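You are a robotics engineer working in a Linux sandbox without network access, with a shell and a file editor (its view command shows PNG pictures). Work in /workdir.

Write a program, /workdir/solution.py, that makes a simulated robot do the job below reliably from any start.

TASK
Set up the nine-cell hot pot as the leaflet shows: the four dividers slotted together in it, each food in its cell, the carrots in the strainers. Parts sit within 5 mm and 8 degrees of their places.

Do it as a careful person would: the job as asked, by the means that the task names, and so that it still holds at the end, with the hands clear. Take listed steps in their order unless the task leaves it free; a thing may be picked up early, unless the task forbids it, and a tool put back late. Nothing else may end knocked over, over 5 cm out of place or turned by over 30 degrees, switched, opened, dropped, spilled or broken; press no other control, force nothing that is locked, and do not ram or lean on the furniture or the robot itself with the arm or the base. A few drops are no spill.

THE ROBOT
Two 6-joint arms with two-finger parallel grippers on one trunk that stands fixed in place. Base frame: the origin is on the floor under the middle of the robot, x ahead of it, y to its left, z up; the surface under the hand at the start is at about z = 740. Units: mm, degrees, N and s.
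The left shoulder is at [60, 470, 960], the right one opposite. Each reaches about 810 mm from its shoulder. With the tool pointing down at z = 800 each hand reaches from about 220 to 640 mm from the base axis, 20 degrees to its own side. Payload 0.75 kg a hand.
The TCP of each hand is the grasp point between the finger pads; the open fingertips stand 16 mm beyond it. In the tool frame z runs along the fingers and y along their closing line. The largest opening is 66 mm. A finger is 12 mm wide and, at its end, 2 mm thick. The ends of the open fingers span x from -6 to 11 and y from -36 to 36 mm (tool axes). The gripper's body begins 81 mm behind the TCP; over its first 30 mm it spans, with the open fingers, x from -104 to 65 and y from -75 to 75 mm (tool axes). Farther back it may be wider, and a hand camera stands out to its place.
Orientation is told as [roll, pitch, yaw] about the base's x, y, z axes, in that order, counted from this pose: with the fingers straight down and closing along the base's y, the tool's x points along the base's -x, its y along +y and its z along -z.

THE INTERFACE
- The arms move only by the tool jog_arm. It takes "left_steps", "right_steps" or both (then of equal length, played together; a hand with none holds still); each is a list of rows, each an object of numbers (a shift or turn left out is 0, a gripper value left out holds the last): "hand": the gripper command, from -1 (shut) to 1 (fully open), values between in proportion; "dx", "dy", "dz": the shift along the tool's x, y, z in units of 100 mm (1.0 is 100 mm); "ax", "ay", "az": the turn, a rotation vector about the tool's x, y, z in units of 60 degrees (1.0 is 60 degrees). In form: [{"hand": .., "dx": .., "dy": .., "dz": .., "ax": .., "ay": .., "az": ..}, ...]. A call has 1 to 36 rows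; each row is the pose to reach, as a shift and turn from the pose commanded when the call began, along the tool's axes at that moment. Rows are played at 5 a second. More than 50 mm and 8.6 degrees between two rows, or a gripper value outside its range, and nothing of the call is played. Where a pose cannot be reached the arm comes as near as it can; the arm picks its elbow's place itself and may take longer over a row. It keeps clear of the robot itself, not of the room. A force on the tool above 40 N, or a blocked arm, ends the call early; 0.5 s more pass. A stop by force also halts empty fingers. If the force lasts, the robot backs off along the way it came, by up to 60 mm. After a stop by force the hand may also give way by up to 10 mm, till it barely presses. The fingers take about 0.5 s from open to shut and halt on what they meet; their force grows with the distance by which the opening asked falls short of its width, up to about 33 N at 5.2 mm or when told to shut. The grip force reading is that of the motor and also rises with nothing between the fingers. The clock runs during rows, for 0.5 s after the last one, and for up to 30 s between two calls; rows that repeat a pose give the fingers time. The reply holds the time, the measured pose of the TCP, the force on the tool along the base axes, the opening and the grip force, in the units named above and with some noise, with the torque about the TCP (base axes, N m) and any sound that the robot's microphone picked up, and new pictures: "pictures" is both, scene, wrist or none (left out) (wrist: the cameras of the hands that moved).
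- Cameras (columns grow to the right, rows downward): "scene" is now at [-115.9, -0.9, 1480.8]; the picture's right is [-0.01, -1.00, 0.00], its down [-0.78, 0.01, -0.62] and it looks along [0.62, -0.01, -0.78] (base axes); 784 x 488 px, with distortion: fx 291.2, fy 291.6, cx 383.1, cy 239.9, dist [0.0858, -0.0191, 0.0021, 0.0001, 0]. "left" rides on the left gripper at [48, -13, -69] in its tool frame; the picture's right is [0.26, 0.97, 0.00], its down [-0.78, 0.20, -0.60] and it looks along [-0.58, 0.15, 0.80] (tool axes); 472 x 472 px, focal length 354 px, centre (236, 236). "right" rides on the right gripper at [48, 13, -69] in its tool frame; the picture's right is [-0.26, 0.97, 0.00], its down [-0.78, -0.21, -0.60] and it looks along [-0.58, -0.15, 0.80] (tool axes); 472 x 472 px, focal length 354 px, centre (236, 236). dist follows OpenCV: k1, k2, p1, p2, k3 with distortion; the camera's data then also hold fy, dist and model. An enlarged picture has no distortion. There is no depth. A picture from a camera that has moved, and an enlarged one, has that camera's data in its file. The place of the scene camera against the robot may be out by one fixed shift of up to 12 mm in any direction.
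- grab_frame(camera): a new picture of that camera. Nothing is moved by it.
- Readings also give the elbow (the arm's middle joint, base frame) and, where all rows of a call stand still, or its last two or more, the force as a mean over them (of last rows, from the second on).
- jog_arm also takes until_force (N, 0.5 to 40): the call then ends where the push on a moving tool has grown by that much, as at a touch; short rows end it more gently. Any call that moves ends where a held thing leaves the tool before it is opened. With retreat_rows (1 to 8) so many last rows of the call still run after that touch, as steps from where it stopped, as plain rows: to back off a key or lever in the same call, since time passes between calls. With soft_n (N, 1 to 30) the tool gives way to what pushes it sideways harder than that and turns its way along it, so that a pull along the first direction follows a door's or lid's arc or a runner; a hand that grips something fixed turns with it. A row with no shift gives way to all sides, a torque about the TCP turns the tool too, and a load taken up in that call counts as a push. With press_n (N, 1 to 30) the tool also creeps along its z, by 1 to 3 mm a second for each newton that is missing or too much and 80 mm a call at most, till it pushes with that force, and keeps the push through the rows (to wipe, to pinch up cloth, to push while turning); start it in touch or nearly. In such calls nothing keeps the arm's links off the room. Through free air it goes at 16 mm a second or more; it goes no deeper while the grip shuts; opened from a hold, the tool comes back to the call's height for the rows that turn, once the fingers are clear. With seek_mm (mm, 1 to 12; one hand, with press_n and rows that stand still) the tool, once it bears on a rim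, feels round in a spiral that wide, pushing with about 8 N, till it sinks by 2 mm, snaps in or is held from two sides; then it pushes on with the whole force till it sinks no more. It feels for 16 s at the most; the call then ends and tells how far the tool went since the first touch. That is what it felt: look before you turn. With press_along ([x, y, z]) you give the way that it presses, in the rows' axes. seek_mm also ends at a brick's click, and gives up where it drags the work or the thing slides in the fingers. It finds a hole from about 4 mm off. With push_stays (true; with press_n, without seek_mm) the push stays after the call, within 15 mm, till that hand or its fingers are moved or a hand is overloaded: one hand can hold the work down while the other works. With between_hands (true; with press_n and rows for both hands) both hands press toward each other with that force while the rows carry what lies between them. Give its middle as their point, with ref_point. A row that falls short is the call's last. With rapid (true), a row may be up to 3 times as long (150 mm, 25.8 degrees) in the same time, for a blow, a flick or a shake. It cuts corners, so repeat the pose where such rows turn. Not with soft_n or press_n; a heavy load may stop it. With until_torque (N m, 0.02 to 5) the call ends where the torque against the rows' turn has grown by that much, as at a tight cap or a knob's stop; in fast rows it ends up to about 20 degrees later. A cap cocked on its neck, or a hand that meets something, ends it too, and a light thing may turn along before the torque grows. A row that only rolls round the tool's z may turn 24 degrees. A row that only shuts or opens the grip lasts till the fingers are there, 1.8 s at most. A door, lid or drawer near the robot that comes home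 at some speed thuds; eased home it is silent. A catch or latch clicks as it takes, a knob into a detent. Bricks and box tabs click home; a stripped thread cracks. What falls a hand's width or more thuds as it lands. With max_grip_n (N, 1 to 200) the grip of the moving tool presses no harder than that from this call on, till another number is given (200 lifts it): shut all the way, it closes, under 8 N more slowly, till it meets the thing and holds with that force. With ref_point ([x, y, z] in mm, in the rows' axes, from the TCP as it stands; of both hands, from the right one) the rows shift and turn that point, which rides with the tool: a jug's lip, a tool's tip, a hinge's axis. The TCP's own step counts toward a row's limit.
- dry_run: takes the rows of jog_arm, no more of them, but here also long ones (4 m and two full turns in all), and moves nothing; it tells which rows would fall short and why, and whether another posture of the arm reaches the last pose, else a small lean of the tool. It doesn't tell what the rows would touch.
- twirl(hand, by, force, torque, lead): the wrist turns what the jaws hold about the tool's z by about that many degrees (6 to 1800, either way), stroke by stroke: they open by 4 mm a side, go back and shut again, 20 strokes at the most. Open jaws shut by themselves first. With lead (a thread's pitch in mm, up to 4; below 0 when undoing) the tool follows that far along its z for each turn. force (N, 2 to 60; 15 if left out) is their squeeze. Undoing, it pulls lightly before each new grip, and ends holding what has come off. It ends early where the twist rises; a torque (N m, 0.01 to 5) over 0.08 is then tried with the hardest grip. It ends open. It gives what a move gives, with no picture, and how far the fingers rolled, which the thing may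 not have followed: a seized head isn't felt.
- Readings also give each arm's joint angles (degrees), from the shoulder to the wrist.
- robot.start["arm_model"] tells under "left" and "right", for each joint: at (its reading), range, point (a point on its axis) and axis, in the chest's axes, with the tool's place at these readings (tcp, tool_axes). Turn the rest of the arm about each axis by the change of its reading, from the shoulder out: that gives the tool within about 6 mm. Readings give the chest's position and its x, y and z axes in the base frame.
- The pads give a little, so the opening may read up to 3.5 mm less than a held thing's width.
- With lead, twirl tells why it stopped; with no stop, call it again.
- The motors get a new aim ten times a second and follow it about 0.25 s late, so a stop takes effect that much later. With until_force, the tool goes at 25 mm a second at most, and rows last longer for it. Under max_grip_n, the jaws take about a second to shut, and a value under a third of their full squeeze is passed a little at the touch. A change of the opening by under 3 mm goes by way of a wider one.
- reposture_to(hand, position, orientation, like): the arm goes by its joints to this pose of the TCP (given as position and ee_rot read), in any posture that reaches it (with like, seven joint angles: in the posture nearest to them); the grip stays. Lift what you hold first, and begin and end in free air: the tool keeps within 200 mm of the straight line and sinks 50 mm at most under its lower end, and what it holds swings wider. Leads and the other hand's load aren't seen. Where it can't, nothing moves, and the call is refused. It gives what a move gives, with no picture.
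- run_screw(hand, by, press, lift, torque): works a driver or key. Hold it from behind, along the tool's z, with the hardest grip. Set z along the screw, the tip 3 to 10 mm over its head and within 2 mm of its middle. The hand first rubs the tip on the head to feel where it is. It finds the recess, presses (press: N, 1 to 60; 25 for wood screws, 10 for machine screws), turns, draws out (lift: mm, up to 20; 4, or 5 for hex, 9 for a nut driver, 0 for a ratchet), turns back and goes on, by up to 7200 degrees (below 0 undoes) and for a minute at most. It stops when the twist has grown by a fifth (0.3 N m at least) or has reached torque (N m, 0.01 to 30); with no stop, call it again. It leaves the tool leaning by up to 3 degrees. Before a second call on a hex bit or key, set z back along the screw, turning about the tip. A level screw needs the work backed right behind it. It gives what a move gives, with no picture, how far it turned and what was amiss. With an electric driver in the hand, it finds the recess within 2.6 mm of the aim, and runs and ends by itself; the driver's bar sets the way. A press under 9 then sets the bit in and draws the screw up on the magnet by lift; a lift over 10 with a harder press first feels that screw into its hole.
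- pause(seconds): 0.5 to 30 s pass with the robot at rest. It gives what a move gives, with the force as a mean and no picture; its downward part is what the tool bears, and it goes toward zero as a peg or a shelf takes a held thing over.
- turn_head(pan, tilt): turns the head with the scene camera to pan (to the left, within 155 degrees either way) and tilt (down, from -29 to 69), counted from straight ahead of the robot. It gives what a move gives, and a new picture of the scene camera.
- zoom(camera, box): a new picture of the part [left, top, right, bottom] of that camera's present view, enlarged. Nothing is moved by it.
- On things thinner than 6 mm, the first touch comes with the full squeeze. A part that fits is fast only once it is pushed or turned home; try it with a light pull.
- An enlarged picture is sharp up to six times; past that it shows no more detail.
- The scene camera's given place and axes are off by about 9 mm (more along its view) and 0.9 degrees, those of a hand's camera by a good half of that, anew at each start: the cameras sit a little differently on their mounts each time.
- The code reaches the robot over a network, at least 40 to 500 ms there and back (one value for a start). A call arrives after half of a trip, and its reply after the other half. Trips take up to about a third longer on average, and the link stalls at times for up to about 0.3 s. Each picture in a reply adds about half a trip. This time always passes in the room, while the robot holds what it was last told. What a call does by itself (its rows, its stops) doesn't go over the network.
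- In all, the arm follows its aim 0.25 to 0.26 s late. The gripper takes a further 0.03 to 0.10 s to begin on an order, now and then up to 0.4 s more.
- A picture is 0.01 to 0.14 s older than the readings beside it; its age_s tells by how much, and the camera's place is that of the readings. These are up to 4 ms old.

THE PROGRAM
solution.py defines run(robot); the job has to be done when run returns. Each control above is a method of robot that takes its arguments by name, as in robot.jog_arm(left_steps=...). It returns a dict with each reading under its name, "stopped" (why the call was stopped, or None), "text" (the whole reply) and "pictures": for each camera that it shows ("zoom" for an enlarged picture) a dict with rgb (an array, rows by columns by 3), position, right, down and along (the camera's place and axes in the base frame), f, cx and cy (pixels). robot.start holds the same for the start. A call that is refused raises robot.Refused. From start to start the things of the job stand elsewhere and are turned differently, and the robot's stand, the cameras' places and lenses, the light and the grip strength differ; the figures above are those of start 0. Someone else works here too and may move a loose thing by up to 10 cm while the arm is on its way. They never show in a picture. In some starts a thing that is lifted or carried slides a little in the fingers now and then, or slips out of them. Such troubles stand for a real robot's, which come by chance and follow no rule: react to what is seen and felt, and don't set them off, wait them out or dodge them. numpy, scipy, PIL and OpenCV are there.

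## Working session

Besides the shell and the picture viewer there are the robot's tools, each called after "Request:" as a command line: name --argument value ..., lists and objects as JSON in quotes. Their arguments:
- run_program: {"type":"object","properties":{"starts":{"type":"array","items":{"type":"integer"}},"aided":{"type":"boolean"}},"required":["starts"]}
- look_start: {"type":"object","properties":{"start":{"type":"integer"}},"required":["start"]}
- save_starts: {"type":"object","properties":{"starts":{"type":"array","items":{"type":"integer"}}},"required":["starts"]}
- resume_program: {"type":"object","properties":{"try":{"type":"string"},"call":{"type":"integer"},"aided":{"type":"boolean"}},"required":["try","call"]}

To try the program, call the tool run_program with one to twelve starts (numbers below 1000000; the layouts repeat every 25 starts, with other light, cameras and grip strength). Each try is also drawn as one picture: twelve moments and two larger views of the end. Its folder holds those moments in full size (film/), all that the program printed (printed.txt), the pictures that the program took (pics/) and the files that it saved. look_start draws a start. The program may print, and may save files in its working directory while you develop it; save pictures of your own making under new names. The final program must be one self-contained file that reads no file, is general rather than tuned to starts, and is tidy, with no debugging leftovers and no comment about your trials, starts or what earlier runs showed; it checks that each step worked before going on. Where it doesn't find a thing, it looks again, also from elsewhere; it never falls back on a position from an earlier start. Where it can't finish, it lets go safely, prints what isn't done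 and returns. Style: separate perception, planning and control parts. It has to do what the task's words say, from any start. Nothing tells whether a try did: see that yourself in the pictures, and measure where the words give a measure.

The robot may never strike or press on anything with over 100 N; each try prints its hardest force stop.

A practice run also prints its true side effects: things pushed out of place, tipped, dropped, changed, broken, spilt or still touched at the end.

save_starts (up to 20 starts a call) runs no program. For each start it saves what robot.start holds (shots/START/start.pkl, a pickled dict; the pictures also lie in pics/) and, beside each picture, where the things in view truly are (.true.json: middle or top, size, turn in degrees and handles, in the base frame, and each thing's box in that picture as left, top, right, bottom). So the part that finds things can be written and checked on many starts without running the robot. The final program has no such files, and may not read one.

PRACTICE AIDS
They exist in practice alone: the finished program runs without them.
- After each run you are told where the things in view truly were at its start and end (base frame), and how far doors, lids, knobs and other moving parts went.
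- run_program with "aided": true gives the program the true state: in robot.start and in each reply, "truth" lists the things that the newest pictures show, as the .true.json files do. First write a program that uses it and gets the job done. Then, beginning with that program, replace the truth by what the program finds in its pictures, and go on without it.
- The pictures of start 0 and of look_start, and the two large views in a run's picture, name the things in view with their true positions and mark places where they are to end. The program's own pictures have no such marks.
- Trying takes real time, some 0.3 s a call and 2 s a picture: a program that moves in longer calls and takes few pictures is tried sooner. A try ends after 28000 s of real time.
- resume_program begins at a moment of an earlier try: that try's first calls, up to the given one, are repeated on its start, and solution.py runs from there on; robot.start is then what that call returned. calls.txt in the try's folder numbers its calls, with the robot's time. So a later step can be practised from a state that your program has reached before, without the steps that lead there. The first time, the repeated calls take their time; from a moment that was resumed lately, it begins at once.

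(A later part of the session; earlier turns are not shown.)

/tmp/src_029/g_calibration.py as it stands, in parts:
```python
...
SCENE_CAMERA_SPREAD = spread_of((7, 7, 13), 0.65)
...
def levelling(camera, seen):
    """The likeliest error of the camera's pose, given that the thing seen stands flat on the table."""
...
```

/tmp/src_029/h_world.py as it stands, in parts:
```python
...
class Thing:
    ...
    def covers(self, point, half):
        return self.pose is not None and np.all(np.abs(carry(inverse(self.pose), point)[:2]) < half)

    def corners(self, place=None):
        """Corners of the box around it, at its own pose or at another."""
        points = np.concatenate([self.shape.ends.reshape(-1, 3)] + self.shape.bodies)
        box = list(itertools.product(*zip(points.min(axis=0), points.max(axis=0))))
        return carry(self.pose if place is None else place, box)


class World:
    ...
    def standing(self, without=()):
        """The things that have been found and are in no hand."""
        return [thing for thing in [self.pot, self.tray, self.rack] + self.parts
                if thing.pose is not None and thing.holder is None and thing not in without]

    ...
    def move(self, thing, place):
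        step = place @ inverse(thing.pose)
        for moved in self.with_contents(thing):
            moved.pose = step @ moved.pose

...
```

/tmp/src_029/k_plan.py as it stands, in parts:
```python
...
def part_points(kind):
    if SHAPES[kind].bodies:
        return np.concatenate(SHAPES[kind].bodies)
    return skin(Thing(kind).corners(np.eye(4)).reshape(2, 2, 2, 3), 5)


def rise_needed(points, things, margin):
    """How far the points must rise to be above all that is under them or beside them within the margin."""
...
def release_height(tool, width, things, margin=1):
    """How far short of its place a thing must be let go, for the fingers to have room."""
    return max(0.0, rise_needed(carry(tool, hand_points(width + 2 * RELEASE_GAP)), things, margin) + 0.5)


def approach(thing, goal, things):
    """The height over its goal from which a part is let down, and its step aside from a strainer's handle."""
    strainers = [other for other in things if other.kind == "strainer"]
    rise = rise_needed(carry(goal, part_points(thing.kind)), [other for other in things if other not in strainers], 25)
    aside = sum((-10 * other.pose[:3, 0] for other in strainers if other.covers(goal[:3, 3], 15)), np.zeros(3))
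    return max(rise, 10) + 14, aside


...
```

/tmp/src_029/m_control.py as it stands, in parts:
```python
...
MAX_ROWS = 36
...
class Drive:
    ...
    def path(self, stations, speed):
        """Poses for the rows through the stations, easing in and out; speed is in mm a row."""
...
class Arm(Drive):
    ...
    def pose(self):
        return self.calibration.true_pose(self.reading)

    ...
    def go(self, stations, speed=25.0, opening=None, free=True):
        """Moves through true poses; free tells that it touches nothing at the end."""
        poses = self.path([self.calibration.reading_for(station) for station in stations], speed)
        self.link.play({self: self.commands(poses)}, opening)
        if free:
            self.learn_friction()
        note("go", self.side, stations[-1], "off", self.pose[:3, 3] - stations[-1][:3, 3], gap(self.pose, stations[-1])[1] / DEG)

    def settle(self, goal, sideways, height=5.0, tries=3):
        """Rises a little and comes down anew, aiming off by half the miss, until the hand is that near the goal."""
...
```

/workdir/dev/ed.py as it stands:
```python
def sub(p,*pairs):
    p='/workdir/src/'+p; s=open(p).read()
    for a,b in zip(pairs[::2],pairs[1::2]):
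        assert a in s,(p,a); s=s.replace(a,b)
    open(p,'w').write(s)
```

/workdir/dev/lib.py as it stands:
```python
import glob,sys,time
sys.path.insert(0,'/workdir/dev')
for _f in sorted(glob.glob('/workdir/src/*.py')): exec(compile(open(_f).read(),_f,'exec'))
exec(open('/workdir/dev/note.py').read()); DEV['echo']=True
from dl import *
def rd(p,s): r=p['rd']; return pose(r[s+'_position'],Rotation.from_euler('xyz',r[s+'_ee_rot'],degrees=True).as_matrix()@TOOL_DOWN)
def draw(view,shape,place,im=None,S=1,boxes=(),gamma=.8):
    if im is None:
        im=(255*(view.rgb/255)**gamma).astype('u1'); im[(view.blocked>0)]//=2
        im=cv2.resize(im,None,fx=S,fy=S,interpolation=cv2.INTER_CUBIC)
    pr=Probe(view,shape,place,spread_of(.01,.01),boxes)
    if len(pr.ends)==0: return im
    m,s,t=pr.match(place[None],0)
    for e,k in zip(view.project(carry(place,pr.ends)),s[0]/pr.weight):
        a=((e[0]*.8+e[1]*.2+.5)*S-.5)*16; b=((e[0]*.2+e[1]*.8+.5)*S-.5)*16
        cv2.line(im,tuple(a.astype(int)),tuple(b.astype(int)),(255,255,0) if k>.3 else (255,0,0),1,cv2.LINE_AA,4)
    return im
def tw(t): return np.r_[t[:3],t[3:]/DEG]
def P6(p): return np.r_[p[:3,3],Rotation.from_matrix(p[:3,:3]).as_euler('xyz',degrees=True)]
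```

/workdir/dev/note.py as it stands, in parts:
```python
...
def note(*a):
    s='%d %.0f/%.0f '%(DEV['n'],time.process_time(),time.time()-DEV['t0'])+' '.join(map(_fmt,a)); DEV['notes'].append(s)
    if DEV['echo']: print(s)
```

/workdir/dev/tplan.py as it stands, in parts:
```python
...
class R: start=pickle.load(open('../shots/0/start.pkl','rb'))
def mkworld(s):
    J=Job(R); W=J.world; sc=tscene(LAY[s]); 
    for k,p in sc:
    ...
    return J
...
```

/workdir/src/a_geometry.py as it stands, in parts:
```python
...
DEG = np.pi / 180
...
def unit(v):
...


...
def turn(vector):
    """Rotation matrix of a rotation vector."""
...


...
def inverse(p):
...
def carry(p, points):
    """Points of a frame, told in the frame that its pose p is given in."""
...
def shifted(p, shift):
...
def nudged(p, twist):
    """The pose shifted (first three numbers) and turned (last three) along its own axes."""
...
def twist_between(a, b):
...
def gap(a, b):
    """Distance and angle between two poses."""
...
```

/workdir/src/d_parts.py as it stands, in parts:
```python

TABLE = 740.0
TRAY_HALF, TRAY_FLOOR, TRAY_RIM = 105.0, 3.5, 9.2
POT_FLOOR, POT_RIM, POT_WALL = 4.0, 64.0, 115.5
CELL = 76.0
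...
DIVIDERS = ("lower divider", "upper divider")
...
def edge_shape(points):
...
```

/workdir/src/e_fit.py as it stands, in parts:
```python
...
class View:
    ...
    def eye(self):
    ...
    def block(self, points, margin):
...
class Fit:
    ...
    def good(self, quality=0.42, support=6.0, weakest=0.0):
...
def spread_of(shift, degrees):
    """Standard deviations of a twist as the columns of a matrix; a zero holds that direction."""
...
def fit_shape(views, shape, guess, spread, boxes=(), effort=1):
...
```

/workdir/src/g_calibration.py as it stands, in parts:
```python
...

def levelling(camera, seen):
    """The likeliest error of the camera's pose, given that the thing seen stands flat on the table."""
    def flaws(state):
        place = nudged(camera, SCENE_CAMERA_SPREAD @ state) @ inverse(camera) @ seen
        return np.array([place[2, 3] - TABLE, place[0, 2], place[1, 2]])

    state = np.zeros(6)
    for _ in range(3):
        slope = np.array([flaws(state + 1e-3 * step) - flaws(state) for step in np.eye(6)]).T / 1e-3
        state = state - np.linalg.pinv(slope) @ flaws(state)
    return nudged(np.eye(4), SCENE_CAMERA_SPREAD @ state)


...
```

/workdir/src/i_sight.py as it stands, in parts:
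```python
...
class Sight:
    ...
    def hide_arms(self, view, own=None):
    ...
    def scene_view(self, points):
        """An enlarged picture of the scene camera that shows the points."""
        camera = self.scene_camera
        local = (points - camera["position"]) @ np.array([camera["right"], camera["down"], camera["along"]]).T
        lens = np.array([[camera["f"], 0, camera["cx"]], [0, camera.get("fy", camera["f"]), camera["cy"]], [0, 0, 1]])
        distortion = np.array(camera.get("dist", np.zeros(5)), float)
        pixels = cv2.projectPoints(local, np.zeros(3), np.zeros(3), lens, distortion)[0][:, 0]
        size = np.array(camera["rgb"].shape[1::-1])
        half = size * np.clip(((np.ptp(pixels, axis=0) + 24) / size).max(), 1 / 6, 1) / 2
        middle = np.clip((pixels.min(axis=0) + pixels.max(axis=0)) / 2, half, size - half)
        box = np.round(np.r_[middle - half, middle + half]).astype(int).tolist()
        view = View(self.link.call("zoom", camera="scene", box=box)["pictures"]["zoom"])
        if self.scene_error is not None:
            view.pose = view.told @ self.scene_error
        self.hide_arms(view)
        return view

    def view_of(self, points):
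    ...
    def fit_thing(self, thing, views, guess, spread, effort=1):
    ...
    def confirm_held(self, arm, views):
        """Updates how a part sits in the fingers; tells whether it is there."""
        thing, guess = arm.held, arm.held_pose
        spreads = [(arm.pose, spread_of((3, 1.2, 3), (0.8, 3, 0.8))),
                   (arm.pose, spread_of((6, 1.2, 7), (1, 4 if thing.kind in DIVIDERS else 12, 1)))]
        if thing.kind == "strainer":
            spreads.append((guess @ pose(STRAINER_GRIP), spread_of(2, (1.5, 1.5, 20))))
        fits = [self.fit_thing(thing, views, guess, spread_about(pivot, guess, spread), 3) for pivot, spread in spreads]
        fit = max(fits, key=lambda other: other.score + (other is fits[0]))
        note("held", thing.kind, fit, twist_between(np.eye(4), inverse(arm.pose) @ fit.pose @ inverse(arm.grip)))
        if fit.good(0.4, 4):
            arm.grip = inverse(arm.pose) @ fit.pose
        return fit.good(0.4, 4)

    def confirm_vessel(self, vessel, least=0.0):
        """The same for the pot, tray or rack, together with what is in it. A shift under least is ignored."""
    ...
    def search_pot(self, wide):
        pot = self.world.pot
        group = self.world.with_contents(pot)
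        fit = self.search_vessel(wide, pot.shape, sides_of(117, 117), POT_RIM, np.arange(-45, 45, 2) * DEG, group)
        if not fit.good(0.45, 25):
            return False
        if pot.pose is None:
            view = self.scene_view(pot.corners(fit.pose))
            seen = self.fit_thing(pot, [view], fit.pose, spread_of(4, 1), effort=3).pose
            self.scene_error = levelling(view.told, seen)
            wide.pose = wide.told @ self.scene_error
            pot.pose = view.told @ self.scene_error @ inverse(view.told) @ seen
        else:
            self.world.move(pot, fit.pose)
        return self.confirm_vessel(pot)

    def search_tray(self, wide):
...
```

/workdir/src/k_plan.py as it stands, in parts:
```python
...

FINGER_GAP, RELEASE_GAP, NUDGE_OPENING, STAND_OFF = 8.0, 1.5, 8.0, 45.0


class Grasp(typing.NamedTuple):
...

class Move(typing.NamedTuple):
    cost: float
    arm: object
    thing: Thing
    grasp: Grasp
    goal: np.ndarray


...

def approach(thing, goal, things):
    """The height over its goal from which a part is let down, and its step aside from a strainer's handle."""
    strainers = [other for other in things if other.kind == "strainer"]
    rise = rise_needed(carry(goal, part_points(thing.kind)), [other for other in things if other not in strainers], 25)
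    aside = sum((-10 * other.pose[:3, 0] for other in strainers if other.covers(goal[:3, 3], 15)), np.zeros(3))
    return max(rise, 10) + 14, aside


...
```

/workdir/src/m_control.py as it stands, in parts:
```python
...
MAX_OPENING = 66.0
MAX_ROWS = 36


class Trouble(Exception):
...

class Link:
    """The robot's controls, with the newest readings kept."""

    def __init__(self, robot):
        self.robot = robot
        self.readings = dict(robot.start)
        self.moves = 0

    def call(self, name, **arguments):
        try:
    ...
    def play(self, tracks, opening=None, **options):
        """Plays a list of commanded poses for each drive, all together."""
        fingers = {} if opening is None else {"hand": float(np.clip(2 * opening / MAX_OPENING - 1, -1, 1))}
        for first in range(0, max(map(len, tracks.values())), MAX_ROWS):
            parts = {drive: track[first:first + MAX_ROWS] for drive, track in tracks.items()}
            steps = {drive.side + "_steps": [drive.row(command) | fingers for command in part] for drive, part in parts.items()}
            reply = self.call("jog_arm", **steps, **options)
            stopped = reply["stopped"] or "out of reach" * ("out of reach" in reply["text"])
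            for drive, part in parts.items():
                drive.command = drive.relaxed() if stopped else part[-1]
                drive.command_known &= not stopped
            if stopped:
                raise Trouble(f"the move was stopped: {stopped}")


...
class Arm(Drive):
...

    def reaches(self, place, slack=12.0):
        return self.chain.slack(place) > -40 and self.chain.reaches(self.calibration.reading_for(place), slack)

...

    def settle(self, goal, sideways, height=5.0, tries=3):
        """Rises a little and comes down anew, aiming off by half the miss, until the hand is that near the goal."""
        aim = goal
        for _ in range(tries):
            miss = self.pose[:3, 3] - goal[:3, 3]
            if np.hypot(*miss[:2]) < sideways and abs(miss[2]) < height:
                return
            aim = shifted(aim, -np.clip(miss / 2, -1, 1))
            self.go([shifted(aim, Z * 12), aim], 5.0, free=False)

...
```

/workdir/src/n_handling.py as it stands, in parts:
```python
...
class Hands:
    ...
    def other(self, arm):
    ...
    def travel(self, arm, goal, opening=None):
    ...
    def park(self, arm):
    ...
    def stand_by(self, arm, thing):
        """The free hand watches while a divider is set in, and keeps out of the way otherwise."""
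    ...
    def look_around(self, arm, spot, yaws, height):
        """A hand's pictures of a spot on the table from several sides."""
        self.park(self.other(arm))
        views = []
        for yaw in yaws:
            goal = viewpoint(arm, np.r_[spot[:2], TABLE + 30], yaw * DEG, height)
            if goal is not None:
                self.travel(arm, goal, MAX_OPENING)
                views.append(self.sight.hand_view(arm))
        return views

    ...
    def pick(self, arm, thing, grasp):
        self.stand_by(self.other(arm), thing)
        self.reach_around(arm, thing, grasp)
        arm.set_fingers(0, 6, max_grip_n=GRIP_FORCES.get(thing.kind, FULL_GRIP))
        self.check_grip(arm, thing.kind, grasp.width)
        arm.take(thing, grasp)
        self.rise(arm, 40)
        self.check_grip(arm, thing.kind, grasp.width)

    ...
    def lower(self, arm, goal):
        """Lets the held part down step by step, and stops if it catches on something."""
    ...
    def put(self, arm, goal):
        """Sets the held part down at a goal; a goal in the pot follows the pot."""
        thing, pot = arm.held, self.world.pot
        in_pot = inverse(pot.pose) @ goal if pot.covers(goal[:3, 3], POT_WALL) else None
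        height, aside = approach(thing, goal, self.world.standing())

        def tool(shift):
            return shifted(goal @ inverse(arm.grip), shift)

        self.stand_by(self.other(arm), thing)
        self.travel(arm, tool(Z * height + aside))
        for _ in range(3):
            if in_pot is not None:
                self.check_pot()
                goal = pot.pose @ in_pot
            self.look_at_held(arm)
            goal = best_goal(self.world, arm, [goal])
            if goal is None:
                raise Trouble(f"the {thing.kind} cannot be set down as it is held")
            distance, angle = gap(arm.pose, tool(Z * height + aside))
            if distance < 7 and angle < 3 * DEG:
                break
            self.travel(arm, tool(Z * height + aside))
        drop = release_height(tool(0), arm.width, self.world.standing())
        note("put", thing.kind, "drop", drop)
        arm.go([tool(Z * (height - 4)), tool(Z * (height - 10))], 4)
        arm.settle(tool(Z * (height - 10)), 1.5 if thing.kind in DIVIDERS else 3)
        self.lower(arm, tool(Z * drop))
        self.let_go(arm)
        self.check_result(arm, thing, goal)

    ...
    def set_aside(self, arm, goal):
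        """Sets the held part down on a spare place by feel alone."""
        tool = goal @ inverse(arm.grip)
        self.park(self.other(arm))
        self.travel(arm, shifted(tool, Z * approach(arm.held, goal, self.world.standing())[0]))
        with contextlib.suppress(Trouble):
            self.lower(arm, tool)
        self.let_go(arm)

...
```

```bash
cd /workdir && cp -r src /tmp/src_031 && cd dev && cat ed.py && PYTHONPATH=.:$PYTHONPATH python - <<'E'
from ed import sub
sub('c_shapes.py','''TABLE = 740.0
''','''TABLE = 740.0
TRUNK_EDGE = np.array([(178.0, -250.0, 833.0), (178.0, 250.0, 833.0)])
''')
sub('g_calibration.py','''def levelling(camera, seen):
    """The likeliest error of the camera's pose, given that the thing seen stands flat on the table."""
    def flaws(state):
        place = nudged(camera, SCENE_CAMERA_SPREAD @ state) @ inverse(camera) @ seen
        return np.array([place[2, 3] - TABLE, place[0, 2], place[1, 2]])
''','''def levelling(camera, standing, edge):
    """The likeliest error of the camera's pose, from where it sees a thing that stands flat and the trunk's edge."""
    def flaws(state):
        true = nudged(camera, SCENE_CAMERA_SPREAD @ state)
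        place, rays = true @ inverse(camera) @ standing, carry(true @ inverse(camera), edge) - true[:3, 3]
        return np.r_[place[2, 3] - TABLE, place[:2, 2], (TRUNK_EDGE - true[:3, 3]) @ unit(np.cross(*rays))]
''')
sub('i_sight.py','''            view.pose = view.told @ self.scene_error
        self.hide_arms(view)
''','''            view.pose = view.told @ self.scene_error
            view.block(np.r_[TRUNK_EDGE * (1, 2, 1), TRUNK_EDGE * (0, 2, 1)], 2)
        self.hide_arms(view)
''','''        if pot.pose is None:
            view = self.scene_view(pot.corners(fit.pose))
            seen = self.fit_thing(pot, [view], fit.pose, spread_of(4, 1), effort=3).pose
            self.scene_error = levelling(view.told, seen)
            wide.pose = wide.told @ self.scene_error
            pot.pose = view.told @ self.scene_error @ inverse(view.told) @ seen
        else:
            self.world.move(pot, fit.pose)
        return self.confirm_vessel(pot)
''','''        if pot.pose is not None:
            self.world.move(pot, fit.pose)
        elif not self.level_scene(fit.pose):
            return False
        wide.pose = wide.told @ self.scene_error
        return self.confirm_vessel(pot)

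    def level_scene(self, guess):
        """Measures where the scene camera truly is, and with that the pot; tells whether that worked."""
        pot, view = self.world.pot, self.scene_view(TRUNK_EDGE)
        trunk = fit_shape([view], edge_shape(TRUNK_EDGE), np.eye(4), spread_of((14, 0, 0), (0, 0, 1)), effort=4)
        note("trunk", trunk, trunk.pose)
        if trunk.good(0.45, 10):
            seen = self.fit_thing(pot, [self.scene_view(pot.corners(guess))], guess, spread_of(4, 1), effort=3).pose
            self.scene_error = levelling(view.told, seen, carry(trunk.pose, TRUNK_EDGE))
            pot.pose = view.told @ self.scene_error @ inverse(view.told) @ seen
        return pot.pose is not None
''')
sub('m_control.py','''        for first in range(0, max(map(len, tracks.values())), MAX_ROWS):
''','''        tracks = in_short_steps(tracks)
        for first in range(0, max(map(len, tracks.values())), MAX_ROWS):
''','''class Link:
''','''def in_short_steps(tracks):
    """The drives' lists of commanded poses, with more put in wherever a row would step too far."""
    pairs = {drive: list(zip([drive.command] + track, track)) for drive, track in tracks.items()}
    gaps = np.array([[gap(a, b) for a, b in track] for track in pairs.values()])
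    counts = (gaps // MAX_STEP).max(axis=(0, 2)).astype(int) + 1
    return {drive: [nudged(a, twist_between(a, b) * (k + 1) / count) for (a, b), count in zip(track, counts) for k in range(count)]
            for drive, track in pairs.items()}


class Link:
''','''MAX_ROWS = 36
''','''MAX_ROWS = 36
MAX_STEP = (45.0, 8.3 * DEG)
''')
sub('i_sight.py','''        spreads = [(arm.pose, spread_of((3, 1.2, 3), (0.8, 3, 0.8))),
                   (arm.pose, spread_of((6, 1.2, 7), (1, 4 if thing.kind in DIVIDERS else 12, 1)))]
        if thing.kind == "strainer":
''','''        spreads = [(arm.pose, spread_of((3, 1.2, 3), (0.8, 3, 0.8))), (arm.pose, spread_of((6, 1.2, 7), (1, 12, 1)))]
        if thing.kind in DIVIDERS:
            spreads.append((arm.pose, spread_of((6, 1.2, 7), (1, 4, 1))))
        if thing.kind == "strainer":
''')
sub('k_plan.py','''def approach(thing, goal, things):
    """The height over its goal from which a part is let down, and its step aside from a strainer's handle."""
    strainers = [other for other in things if other.kind == "strainer"]
    rise = rise_needed(carry(goal, part_points(thing.kind)), [other for other in things if other not in strainers], 25)
    aside = sum((-10 * other.pose[:3, 0] for other in strainers if other.covers(goal[:3, 3], 15)), np.zeros(3))
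    return max(rise, 10) + 14, aside
''','''def approach(world, thing, goal):
    """How a part comes to its goal. A divider has little room in the pot: one end dips in and goes to its wall first."""
    if thing.kind in DIVIDERS and world.pot.covers(goal[:3, 3], POT_WALL):
        look, line_up, *entry = (goal @ pose((along, 0, height), turn(Y * tilt * DEG)) for along, height, tilt in DIVIDER_ENTRY)
        return Approach(look, line_up, entry)
    strainers = [other for other in world.standing() if other.kind == "strainer"]
    rise = max(rise_needed(carry(goal, part_points(thing.kind)), world.standing(strainers), 25), 10)
    off_handle = sum(-10 * other.pose[:3, 0] for other in strainers if other.covers(goal[:3, 3], 15))
    return Approach(shifted(goal, Z * (rise + 14) + off_handle), shifted(goal, Z * (rise + 4)), [])
''','''class Move(typing.NamedTuple):
''','''class Approach(typing.NamedTuple):
    """Poses of a part over its goal: where it is looked at, where it is lined up, and on its way in."""
    look: np.ndarray
    line_up: np.ndarray
    entry: list


class Move(typing.NamedTuple):
''','''8.0, 1.5, 8.0, 45.0
''','''8.0, 1.5, 8.0, 45.0
DIVIDER_ENTRY = ((-2, 81, 3.5), (-2, 71, 3.5), (-2, 62, 3.5), (2, 58, 3.5), (2, 49, 3.5), (0, 41, 0))
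''')
sub('n_handling.py','''        height, aside = approach(thing, goal, self.world.standing())

        def tool(shift):
            return shifted(goal @ inverse(arm.grip), shift)

        self.stand_by(self.other(arm), thing)
        self.travel(arm, tool(Z * height + aside))
''','''        self.stand_by(self.other(arm), thing)
        self.travel(arm, arm.holding_at(approach(self.world, thing, goal).look))
''','''            distance, angle = gap(arm.pose, tool(Z * height + aside))
            if distance < 7 and angle < 3 * DEG:
                break
            self.travel(arm, tool(Z * height + aside))
        drop = release_height(tool(0), arm.width, self.world.standing())
        note("put", thing.kind, "drop", drop)
        arm.go([tool(Z * (height - 4)), tool(Z * (height - 10))], 4)
        arm.settle(tool(Z * (height - 10)), 1.5 if thing.kind in DIVIDERS else 3)
        self.lower(arm, tool(Z * drop))
''','''            look, line_up, entry = approach(self.world, thing, goal)
            distance, angle = gap(arm.held_pose, look)
            if distance < 7 and angle < 3 * DEG:
                break
            self.travel(arm, arm.holding_at(look))
        drop = release_height(arm.holding_at(goal), arm.width, self.world.standing())
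        note("put", thing.kind, "drop", drop)
        arm.go([arm.holding_at(shifted(line_up, Z * 6)), arm.holding_at(line_up)], 4)
        arm.settle(arm.holding_at(line_up), *((1.3, 2.5) if thing.kind in DIVIDERS else (3, 5)))
        if entry:
            arm.go([arm.holding_at(place) for place in entry], 3, free=False)
        self.lower(arm, arm.holding_at(shifted(goal, Z * drop)))
''','''        tool = goal @ inverse(arm.grip)
        self.park(self.other(arm))
        self.travel(arm, shifted(tool, Z * approach(arm.held, goal, self.world.standing())[0]))
        with contextlib.suppress(Trouble):
            self.lower(arm, tool)
''','''        self.park(self.other(arm))
        self.travel(arm, arm.holding_at(approach(self.world, arm.held, goal).look))
        with contextlib.suppress(Trouble):
            self.lower(arm, arm.holding_at(goal))
''')
sub('m_control.py','''    def reaches(self, place, slack=12.0):
        return self.chain.slack''','''    def holding_at(self, place):
        """The tool's pose that brings the held part to a place."""
        return place @ inverse(self.grip)

    def reaches(self, place, slack=12.0):
        return self.chain.slack''','sideways, height=5.0, tries=3','sideways, height, tries=3')
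E
cat fallen.py tfallen.py x_data.py
```

```text
def sub(p,*pairs):
    p='/workdir/src/'+p; s=open(p).read()
    for a,b in zip(pairs[::2],pairs[1::2]):
        assert a in s,(p,a); s=s.replace(a,b)
    open(p,'w').write(s)
"""cases of fallen parts from run 030"""
from replay import *
import lib
NAME={v:k for k,v in KIND.items()}|dict.fromkeys(DIVIDERS,'slotted divider')
def unpack(d):
    P=d['pose']; v=lib.View(dict(rgb=cv2.imdecode(d['rgb'],1),right=P[:3,0],down=P[:3,1],along=P[:3,2],position=P[:3,3],f=d['focal'],cx=d['centre'][0]+.5,cy=d['centre'][1]+.5))
    v.blocked=cv2.imdecode(d['blocked'],0); return v
def mid(kind,p): return lib.Thing(kind).corners(p).mean(0)
def cases(pat='030_*'):
    out=[]
    for f in sorted(glob.glob(f'../runs/{pat}/cases.pkl')):
        for c in pickle.load(open(f,'rb')):
            c['name']=f.split('/')[2][9:]+'/%d'%c['call']; W=lib.World([k for k,p in c['world'][3:]]+[c['kind']])
            for t,(k,p) in zip([W.pot,W.tray,W.rack]+W.parts,c['world']): t.pose=p
            T=[t for t in c['truth'] if t['name']==NAME[c['kind']] and all(np.linalg.norm(mid(k,p)-t['centre'])>19 or 8<t['tilt']<172 for k,p in c['world'] if NAME.get(k)==t['name'])]
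            pot=next(t for t in c['truth'] if 'pot' in t['name']); c['off']=np.r_[W.pot.position[:2]-pot['centre'][:2],0]
            c['true']=min(T,key=lambda t:np.linalg.norm(t['centre']-c['spot']),default=None); c['W']=W; c['thing']=W.parts[-1]; out.append(c)
    return out
if __name__=='__main__':
    for i,c in enumerate(cases()):
        t=c['true']; print(i,c['name'],c['kind'],c['spot'].round(),''.join('FT'[o] for o in c['ok']),t and (t['centre'],t['yaw'],t['tilt']),c['lost'][1:] and c['lost'])
from fallen import *
import multiprocessing as mp
cv2.setNumThreads(1); DEV['echo']=False
C=cases()
def one(i):
    c=C[i]; V=[unpack(d) for d in c['views']]; V=[V[0],V[1],V[-1]]; S=lib.Sight.__new__(lib.Sight); S.world=c['W']; t0=time.process_time()
    f=S.search_fallen(c['thing'],c['spot'],V); t=c['true']; e=mid(c['kind'],f.pose)-c['off']-t['centre']; tilt=tilt_of(f.pose)/DEG
    if c['kind']=='upper divider': tilt=180-tilt
    ims=[]
    for v in V:
        im=draw(v,c['thing'].shape,f.pose,boxes=c['W'].boxes()); x,y=np.clip(v.project(np.array(t['centre'])+c['off']),0,v.size).astype(int); r=130 if 'div' in c['kind'] else 75
        ims.append(cv2.resize(cv2.copyMakeBorder(im,r,r,r,r,0)[y:y+2*r,x:x+2*r],(260,260)))
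    return '%d %s %s %s e%s tilt %.0f/%d %.0fs'%(i,c['kind'].split()[-1],'ok ' if np.linalg.norm(e)<7 else 'BAD',lib._fmt(f),e.round().astype(int),tilt,t['tilt'],time.process_time()-t0)+('\n'+DEV['notes'][-1] if len(I)<4 else ''),ims
I=[i for a in sys.argv[1:] for i in ([int(a)] if a.isdigit() else [i for i,c in enumerate(C) if a in c['kind'] or a=='food' and c['kind'] in FOOD_SIZES])]
with mp.Pool(2) as p:
    ims=[]
    for s,im in p.imap(one,I): print(s,flush=True); ims+=im
mont(ims,cols=6,labels=np.repeat(I,3))

def run(robot):
    import pickle
    rng=np.random.default_rng(int(robot.start['pictures']['scene']['rgb'].sum()))
    job=Job(Dropper(robot)); w=job.world; cases=[]
    def retry(f):
        for _ in range(4):
            try: return f()
            except Trouble as t: note("TROUBLE",t); job.survey()
    job.prepare(); job.survey(); retry(job.calibrate); retry(job.fetch_pot)
    def pack(v): return dict(rgb=cv2.imencode('.png',v.rgb)[1],pose=v.pose,focal=v.focal,centre=v.centre,blocked=cv2.imencode('.png',v.blocked)[1])
    def drop(seat,rows):
        DEV['drop']=int(rows)
        try: job.serve(seat)
        except Trouble as t: note("DROP",seat.kind.split()[-1],rows,t)
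        DEV.pop('drop',None)
        job.survey(); wide=job.sight.wide_view(); truth=DEV.get('truth'); note("AFTER",[p.kind for p in w.lost()])
        for p in [p for p in w.lost() if p.kind==seat.kind][:1]:
            spot=p.last_seen; arm=min(job.arms,key=lambda arm: np.linalg.norm(spot-arm.chain.shoulder)); n=DEV['n']
            views=job.hands.look_around(arm,spot,(-60,0,60),930)
            ok=[job.sight.register(arm,v) for v in views]
            cases.append(dict(call=n,kind=p.kind,spot=spot,ok=ok,views=[pack(v) for v in [wide]+views],truth=truth,lost=[q.kind for q in w.lost()],world=[(t.kind,t.pose) for t in w.standing()]))
            pickle.dump(cases,open('cases.pkl','wb'))
        for p in w.lost(): w.parts.remove(p)
    k=rng.integers(0,4)
    for seat in SEATS[:k]: retry(lambda: job.serve(seat))
    drop(SEATS[k],rng.integers(14,27))
    for j in rng.permutation(9)[:3]: drop(SEATS[6+j],rng.integers(15,24))
    drop(SEATS[4+rng.integers(2)],rng.integers(13,27))
    drop(SEATS[13],rng.integers(15,24))Traceback (most recent call last):
  File "<stdin>", line 2, in <module>
  File "/workdir/dev/ed.py", line 4, in sub
    assert a in s,(p,a); s=s.replace(a,b)
           ^^^^^^
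AssertionError: ('/workdir/src/c_shapes.py', 'TABLE = 740.0\n')
```

```bash
cd /workdir && grep -n "TABLE = 740" src/*; ls /tmp/bash_jobs.$UID/ | tail -3; ls -t /tmp/bash_jobs.$UID/ | head -2; ls /tmp/bash_jobs.$UID/$(ls -t /tmp/bash_jobs.$UID/ | sed -n 2p)
```

```text
src/d_parts.py:3:TABLE = 740.0
91f16640e3ea
91f16640e3ea
91f16640e3ea
```

```bash
cd /workdir/dev && cat > ed.py <<'E'
"""python ed.py < edits ; blocks: old \n=====\n new \n#####\n ; the file is found by itself; failed blocks are reported"""
import glob,sys
def sub1(a,b):
    fs=[f for f in glob.glob('/workdir/src/*.py') if a in open(f).read()]
    if len(fs)!=1 or open(fs[0]).read().count(a)!=1: print('FAILED',len(fs),repr(a[:150])); return
    s=open(fs[0]).read(); open(fs[0],'w').write(s.replace(a,b))
if __name__=='__main__':
    for blk in sys.stdin.read().rstrip('\n').split('\n#####\n'):
        a,b=(blk+'\n').split('\n=====\n'); sub1(a,b[:-1])
E
python ed.py <<'E'
TABLE = 740.0
=====
TABLE = 740.0
TRUNK_EDGE = np.array([(178.0, -250.0, 833.0), (178.0, 250.0, 833.0)])
#####
def levelling(camera, seen):
    """The likeliest error of the camera's pose, given that the thing seen stands flat on the table."""
    def flaws(state):
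        place = nudged(camera, SCENE_CAMERA_SPREAD @ state) @ inverse(camera) @ seen
        return np.array([place[2, 3] - TABLE, place[0, 2], place[1, 2]])
=====
def levelling(camera, standing, edge):
    """The likeliest error of the camera's pose, from where it sees a thing that stands flat and the trunk's edge."""
    def flaws(state):
        true = nudged(camera, SCENE_CAMERA_SPREAD @ state)
        place, rays = true @ inverse(camera) @ standing, carry(true @ inverse(camera), edge) - true[:3, 3]
        return np.r_[place[2, 3] - TABLE, place[:2, 2], (TRUNK_EDGE - true[:3, 3]) @ unit(np.cross(*rays))]
#####
            view.pose = view.told @ self.scene_error
        self.hide_arms(view)
=====
            view.pose = view.told @ self.scene_error
            view.block(np.r_[TRUNK_EDGE * (1, 2, 1), TRUNK_EDGE * (0, 2, 1)], 2)
        self.hide_arms(view)
#####
        if pot.pose is None:
            view = self.scene_view(pot.corners(fit.pose))
            seen = self.fit_thing(pot, [view], fit.pose, spread_of(4, 1), effort=3).pose
            self.scene_error = levelling(view.told, seen)
            wide.pose = wide.told @ self.scene_error
            pot.pose = view.told @ self.scene_error @ inverse(view.told) @ seen
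        else:
            self.world.move(pot, fit.pose)
        return self.confirm_vessel(pot)
=====
        if pot.pose is not None:
            self.world.move(pot, fit.pose)
        elif not self.level_scene(fit.pose):
            return False
        wide.pose = wide.told @ self.scene_error
        return self.confirm_vessel(pot)

    def level_scene(self, guess):
        """Measures where the scene camera truly is, and with that the pot; tells whether that worked."""
        pot, view = self.world.pot, self.scene_view(TRUNK_EDGE)
        trunk = fit_shape([view], edge_shape(TRUNK_EDGE), np.eye(4), spread_of((14, 0, 0), (0, 0, 1)), effort=4)
        note("trunk", trunk, trunk.pose)
        if trunk.good(0.45, 10):
            seen = self.fit_thing(pot, [self.scene_view(pot.corners(guess))], guess, spread_of(4, 1), effort=3).pose
            self.scene_error = levelling(view.told, seen, carry(trunk.pose, TRUNK_EDGE))
            pot.pose = view.told @ self.scene_error @ inverse(view.told) @ seen
        return pot.pose is not None
#####
        for first in range(0, max(map(len, tracks.values())), MAX_ROWS):
=====
        tracks = in_short_steps(tracks)
        for first in range(0, max(map(len, tracks.values())), MAX_ROWS):
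#####
class Link:
=====
def in_short_steps(tracks):
    """The drives' lists of commanded poses, with more put in wherever a row would step too far."""
    pairs = {drive: list(zip([drive.command] + track, track)) for drive, track in tracks.items()}
    gaps = np.array([[gap(a, b) for a, b in track] for track in pairs.values()])
    counts = (gaps // MAX_STEP).max(axis=(0, 2)).astype(int) + 1
    return {drive: [nudged(a, twist_between(a, b) * (k + 1) / count) for (a, b), count in zip(track, counts) for k in range(count)]
            for drive, track in pairs.items()}


class Link:
#####
MAX_ROWS = 36
=====
MAX_ROWS = 36
MAX_STEP = (45.0, 8.3 * DEG)
#####
        spreads = [(arm.pose, spread_of((3, 1.2, 3), (0.8, 3, 0.8))),
                   (arm.pose, spread_of((6, 1.2, 7), (1, 4 if thing.kind in DIVIDERS else 12, 1)))]
=====
        spreads = [(arm.pose, spread_of((3, 1.2, 3), (0.8, 3, 0.8))), (arm.pose, spread_of((6, 1.2, 7), (1, 12, 1)))]
        if thing.kind in DIVIDERS:
            spreads.append((arm.pose, spread_of((6, 1.2, 7), (1, 4, 1))))
#####
def approach(thing, goal, things):
    """The height over its goal from which a part is let down, and its step aside from a strainer's handle."""
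    strainers = [other for other in things if other.kind == "strainer"]
    rise = rise_needed(carry(goal, part_points(thing.kind)), [other for other in things if other not in strainers], 25)
    aside = sum((-10 * other.pose[:3, 0] for other in strainers if other.covers(goal[:3, 3], 15)), np.zeros(3))
    return max(rise, 10) + 14, aside
=====
def approach(world, thing, goal):
    """How a part comes to its goal. A divider has little room in the pot: one end dips in and goes to its wall first."""
    if thing.kind in DIVIDERS and world.pot.covers(goal[:3, 3], POT_WALL):
        look, line_up, *entry = (goal @ pose((along, 0, height), turn(Y * tilt * DEG)) for along, height, tilt in DIVIDER_ENTRY)
        return Approach(look, line_up, entry)
    strainers = [other for other in world.standing() if other.kind == "strainer"]
    rise = max(rise_needed(carry(goal, part_points(thing.kind)), world.standing(strainers), 25), 10)
    off_handle = sum(-10 * other.pose[:3, 0] for other in strainers if other.covers(goal[:3, 3], 15))
    return Approach(shifted(goal, Z * (rise + 14) + off_handle), shifted(goal, Z * (rise + 4)), [])
#####
class Move(typing.NamedTuple):
=====
class Approach(typing.NamedTuple):
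    """Poses of a part over its goal: where it is looked at, where it is lined up, and on its way in."""
    look: np.ndarray
    line_up: np.ndarray
    entry: list


class Move(typing.NamedTuple):
#####
8.0, 1.5, 8.0, 45.0
=====
8.0, 1.5, 8.0, 45.0
DIVIDER_ENTRY = ((-2, 81, 3.5), (-2, 71, 3.5), (-2, 62, 3.5), (2, 58, 3.5), (2, 49, 3.5), (0, 41, 0))
#####
        height, aside = approach(thing, goal, self.world.standing())

        def tool(shift):
            return shifted(goal @ inverse(arm.grip), shift)

        self.stand_by(self.other(arm), thing)
        self.travel(arm, tool(Z * height + aside))
=====
        self.stand_by(self.other(arm), thing)
        self.travel(arm, arm.holding_at(approach(self.world, thing, goal).look))
#####
            distance, angle = gap(arm.pose, tool(Z * height + aside))
            if distance < 7 and angle < 3 * DEG:
                break
            self.travel(arm, tool(Z * height + aside))
        drop = release_height(tool(0), arm.width, self.world.standing())
        note("put", thing.kind, "drop", drop)
        arm.go([tool(Z * (height - 4)), tool(Z * (height - 10))], 4)
        arm.settle(tool(Z * (height - 10)), 1.5 if thing.kind in DIVIDERS else 3)
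        self.lower(arm, tool(Z * drop))
=====
            look, line_up, entry = approach(self.world, thing, goal)
            distance, angle = gap(arm.held_pose, look)
            if distance < 7 and angle < 3 * DEG:
                break
            self.travel(arm, arm.holding_at(look))
        drop = release_height(arm.holding_at(goal), arm.width, self.world.standing())
        note("put", thing.kind, "drop", drop)
        arm.go([arm.holding_at(shifted(line_up, Z * 6)), arm.holding_at(line_up)], 4)
        arm.settle(arm.holding_at(line_up), *((1.3, 2.5) if thing.kind in DIVIDERS else (3, 5)))
        if entry:
            arm.go([arm.holding_at(place) for place in entry], 3, free=False)
        self.lower(arm, arm.holding_at(shifted(goal, Z * drop)))
#####
        tool = goal @ inverse(arm.grip)
        self.park(self.other(arm))
        self.travel(arm, shifted(tool, Z * approach(arm.held, goal, self.world.standing())[0]))
        with contextlib.suppress(Trouble):
            self.lower(arm, tool)
=====
        self.park(self.other(arm))
        self.travel(arm, arm.holding_at(approach(self.world, arm.held, goal).look))
        with contextlib.suppress(Trouble):
            self.lower(arm, arm.holding_at(goal))
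#####
    def reaches(self, place, slack=12.0):
        return self.chain.slack
=====
    def holding_at(self, place):
        """The tool's pose that brings the held part to a place."""
        return place @ inverse(self.grip)

    def reaches(self, place, slack=12.0):
        return self.chain.slack
#####
sideways, height=5.0, tries=3
=====
sideways, height, tries=3
E
python fallen.py; python - <<'E'
import sys; sys.path.insert(0,'.')
from tplan import *
J=mkworld(0); c=J.arms[0].chain; print(c.shoulder,c.upper,c.fore,c.hand); print(R.start['arm_model']['left']['range'])
E
```

```text
0 12/80 lower divider [563. 270. 777.] TTF ([579.0, 261.0, 777.0], 3.0, 3) ['lower divider', 'lower divider', 'upper divider']
1 12/104 mushroom [ 414. -115.  817.] TTT ([430.0, -149.0, 758.0], -37.0, 24) []
2 12/154 strainer [ 599. -223.  853.] TTT ([659.0, -349.0, 771.0], -150.0, 85) []
3 13/118 upper divider [411. 134. 849.] TTT ([443.0, 148.0, 741.0], 7.0, 90) []
4 13/141 tofu [ 429. -136.  818.] TTT ([472.0, -188.0, 795.0], -84.0, 0) []
5 13/176 corn [ 386. -207.  816.] TTT ([450.0, -260.0, 767.0], -86.0, 40) []
6 13/197 strainer [ 402. -254.  782.] TTT ([506.0, -359.0, 772.0], -178.0, 90) []
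7 13/213 mushroom [ 589. -304.  743.] TTT ([589.0, -320.0, 756.0], -81.0, 0) []
8 14/93 lower divider [361.  76. 846.] TTT ([414.0, 167.0, 741.0], -24.0, 90) []
9 14/114 corn [ 358. -169.  818.] TTT ([394.0, -220.0, 758.0], -89.0, 16) []
10 14/134 corn [418.  -5. 817.] TTT ([426.0, -79.0, 766.0], -93.0, 90) []
11 14/169 strainer [ 468. -149.  816.] TTT ([508.0, -237.0, 801.0], -78.0, 46) ['strainer', 'soup']
12 15/134 upper divider [426. 141. 841.] FTT ([431.0, 144.0, 741.0], -10.0, 90) []
13 15/155 soup [ 451. -179.  817.] TTT ([472.0, -263.0, 764.0], -63.0, 90) []
14 15/175 corn [416.   7. 820.] TTT ([410.0, -70.0, 766.0], -42.0, 90) []
15 15/198 mushroom [408. -85. 819.] TTT ([409.0, -156.0, 755.0], 91.0, 150) []
16 15/218 strainer [511. -84. 786.] TTT ([530.0, -204.0, 775.0], -12.0, 97) []
17 16/117 upper divider [436. 147. 847.] TTT ([465.0, 168.0, 741.0], 8.0, 90) []
18 16/168 mushroom [ 389. -142.  821.] TTT ([416.0, -194.0, 759.0], -84.0, 28) []
19 17/111 corn [419.  10. 818.] TTT ([421.0, -45.0, 766.0], -93.0, 90) []
20 17/177 mushroom [346. -89. 820.] TTT ([403.0, -142.0, 752.0], -144.0, 170) []
21 18/111 upper divider [354.  17. 847.] TTT ([385.0, 53.0, 802.0], 1.0, 90) ['lower divider', 'upper divider']
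22 18/147 corn [424. -45. 820.] TTT ([406.0, -72.0, 766.0], -114.0, 90) []
23 18/168 corn [ 419. -241.  818.] TTT ([443.0, -299.0, 766.0], -84.0, 30) []
24 18/188 strainer [ 580. -260.  816.] TTT ([659.0, -305.0, 795.0], -82.0, 16) []
25 18/210 mushroom [333. -64. 817.] TT ([324.0, -74.0, 756.0], -113.0, 170) []
26 19/110 upper divider [513. 218. 847.] TTT ([539.0, 266.0, 776.0], -7.0, 163) ['upper divider', 'upper divider']
27 19/131 carrot [ 499. -120.  818.] TTT ([543.0, -139.0, 757.0], -88.0, 18) []
28 19/180 strainer [ 430. -281.  783.] TTT ([437.0, -325.0, 779.0], 143.0, 79) []
29 20/108 corn [ 356. -179.  818.] TTT ([402.0, -233.0, 768.0], -87.0, 49) []
30 20/129 soup [ 395. -103.  820.] TTT ([432.0, -141.0, 760.0], -177.0, 90) []
31 20/149 carrot [ 350. -141.  819.] TTT ([348.0, -182.0, 760.0], -90.0, 90) []
32 20/169 strainer [ 616. -269.  815.] TTT ([596.0, -287.0, 782.0], -138.0, 69) []
33 20/191 mushroom [ 374. -181.  816.] TTT ([406.0, -347.0, 758.0], -156.0, 159) []
34 21/94 lower divider [395. 137. 844.] TTT ([415.0, 172.0, 741.0], -32.0, 90) []
35 21/130 soup [ 416. -126.  819.] TTT ([448.0, -170.0, 782.0], -95.0, 0) []
36 21/166 strainer [ 567. -165.  848.] TTT ([592.0, -314.0, 772.0], 22.0, 90) []
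37 21/187 mushroom [325. -57. 814.] TT ([310.0, -48.0, 756.0], -171.0, 170) []
38 22/148 upper divider [333.  33. 847.] TT ([336.0, 28.0, 801.0], 2.0, 90) ['lower divider', 'upper divider']
39 23/79 lower divider [447. 204. 847.] TTT ([441.0, 201.0, 741.0], -3.0, 90) []
40 23/100 soup [ 424. -142.  818.] TTT ([481.0, -248.0, 764.0], 148.0, 90) []
41 23/120 corn [ 370. -191.  817.] TTT ([419.0, -245.0, 766.0], -92.0, 33) []
42 23/155 strainer [ 616. -153.  777.] TTT ([604.0, -231.0, 768.0], -70.0, 90) []
43 23/176 mushroom [338. -81. 817.] TT ([421.0, -156.0, 755.0], -107.0, 150) []
[ 60. 470. 960.] 305.83552769421664 299.9612808347104 199.76070684696734
[[-175.0, 175.0], [-104.0, 70.0], [0.0, 0.0], [2.0, 178.0], [-175.0, 175.0], [-105.0, 126.0], [-175.0, 175.0]]
```

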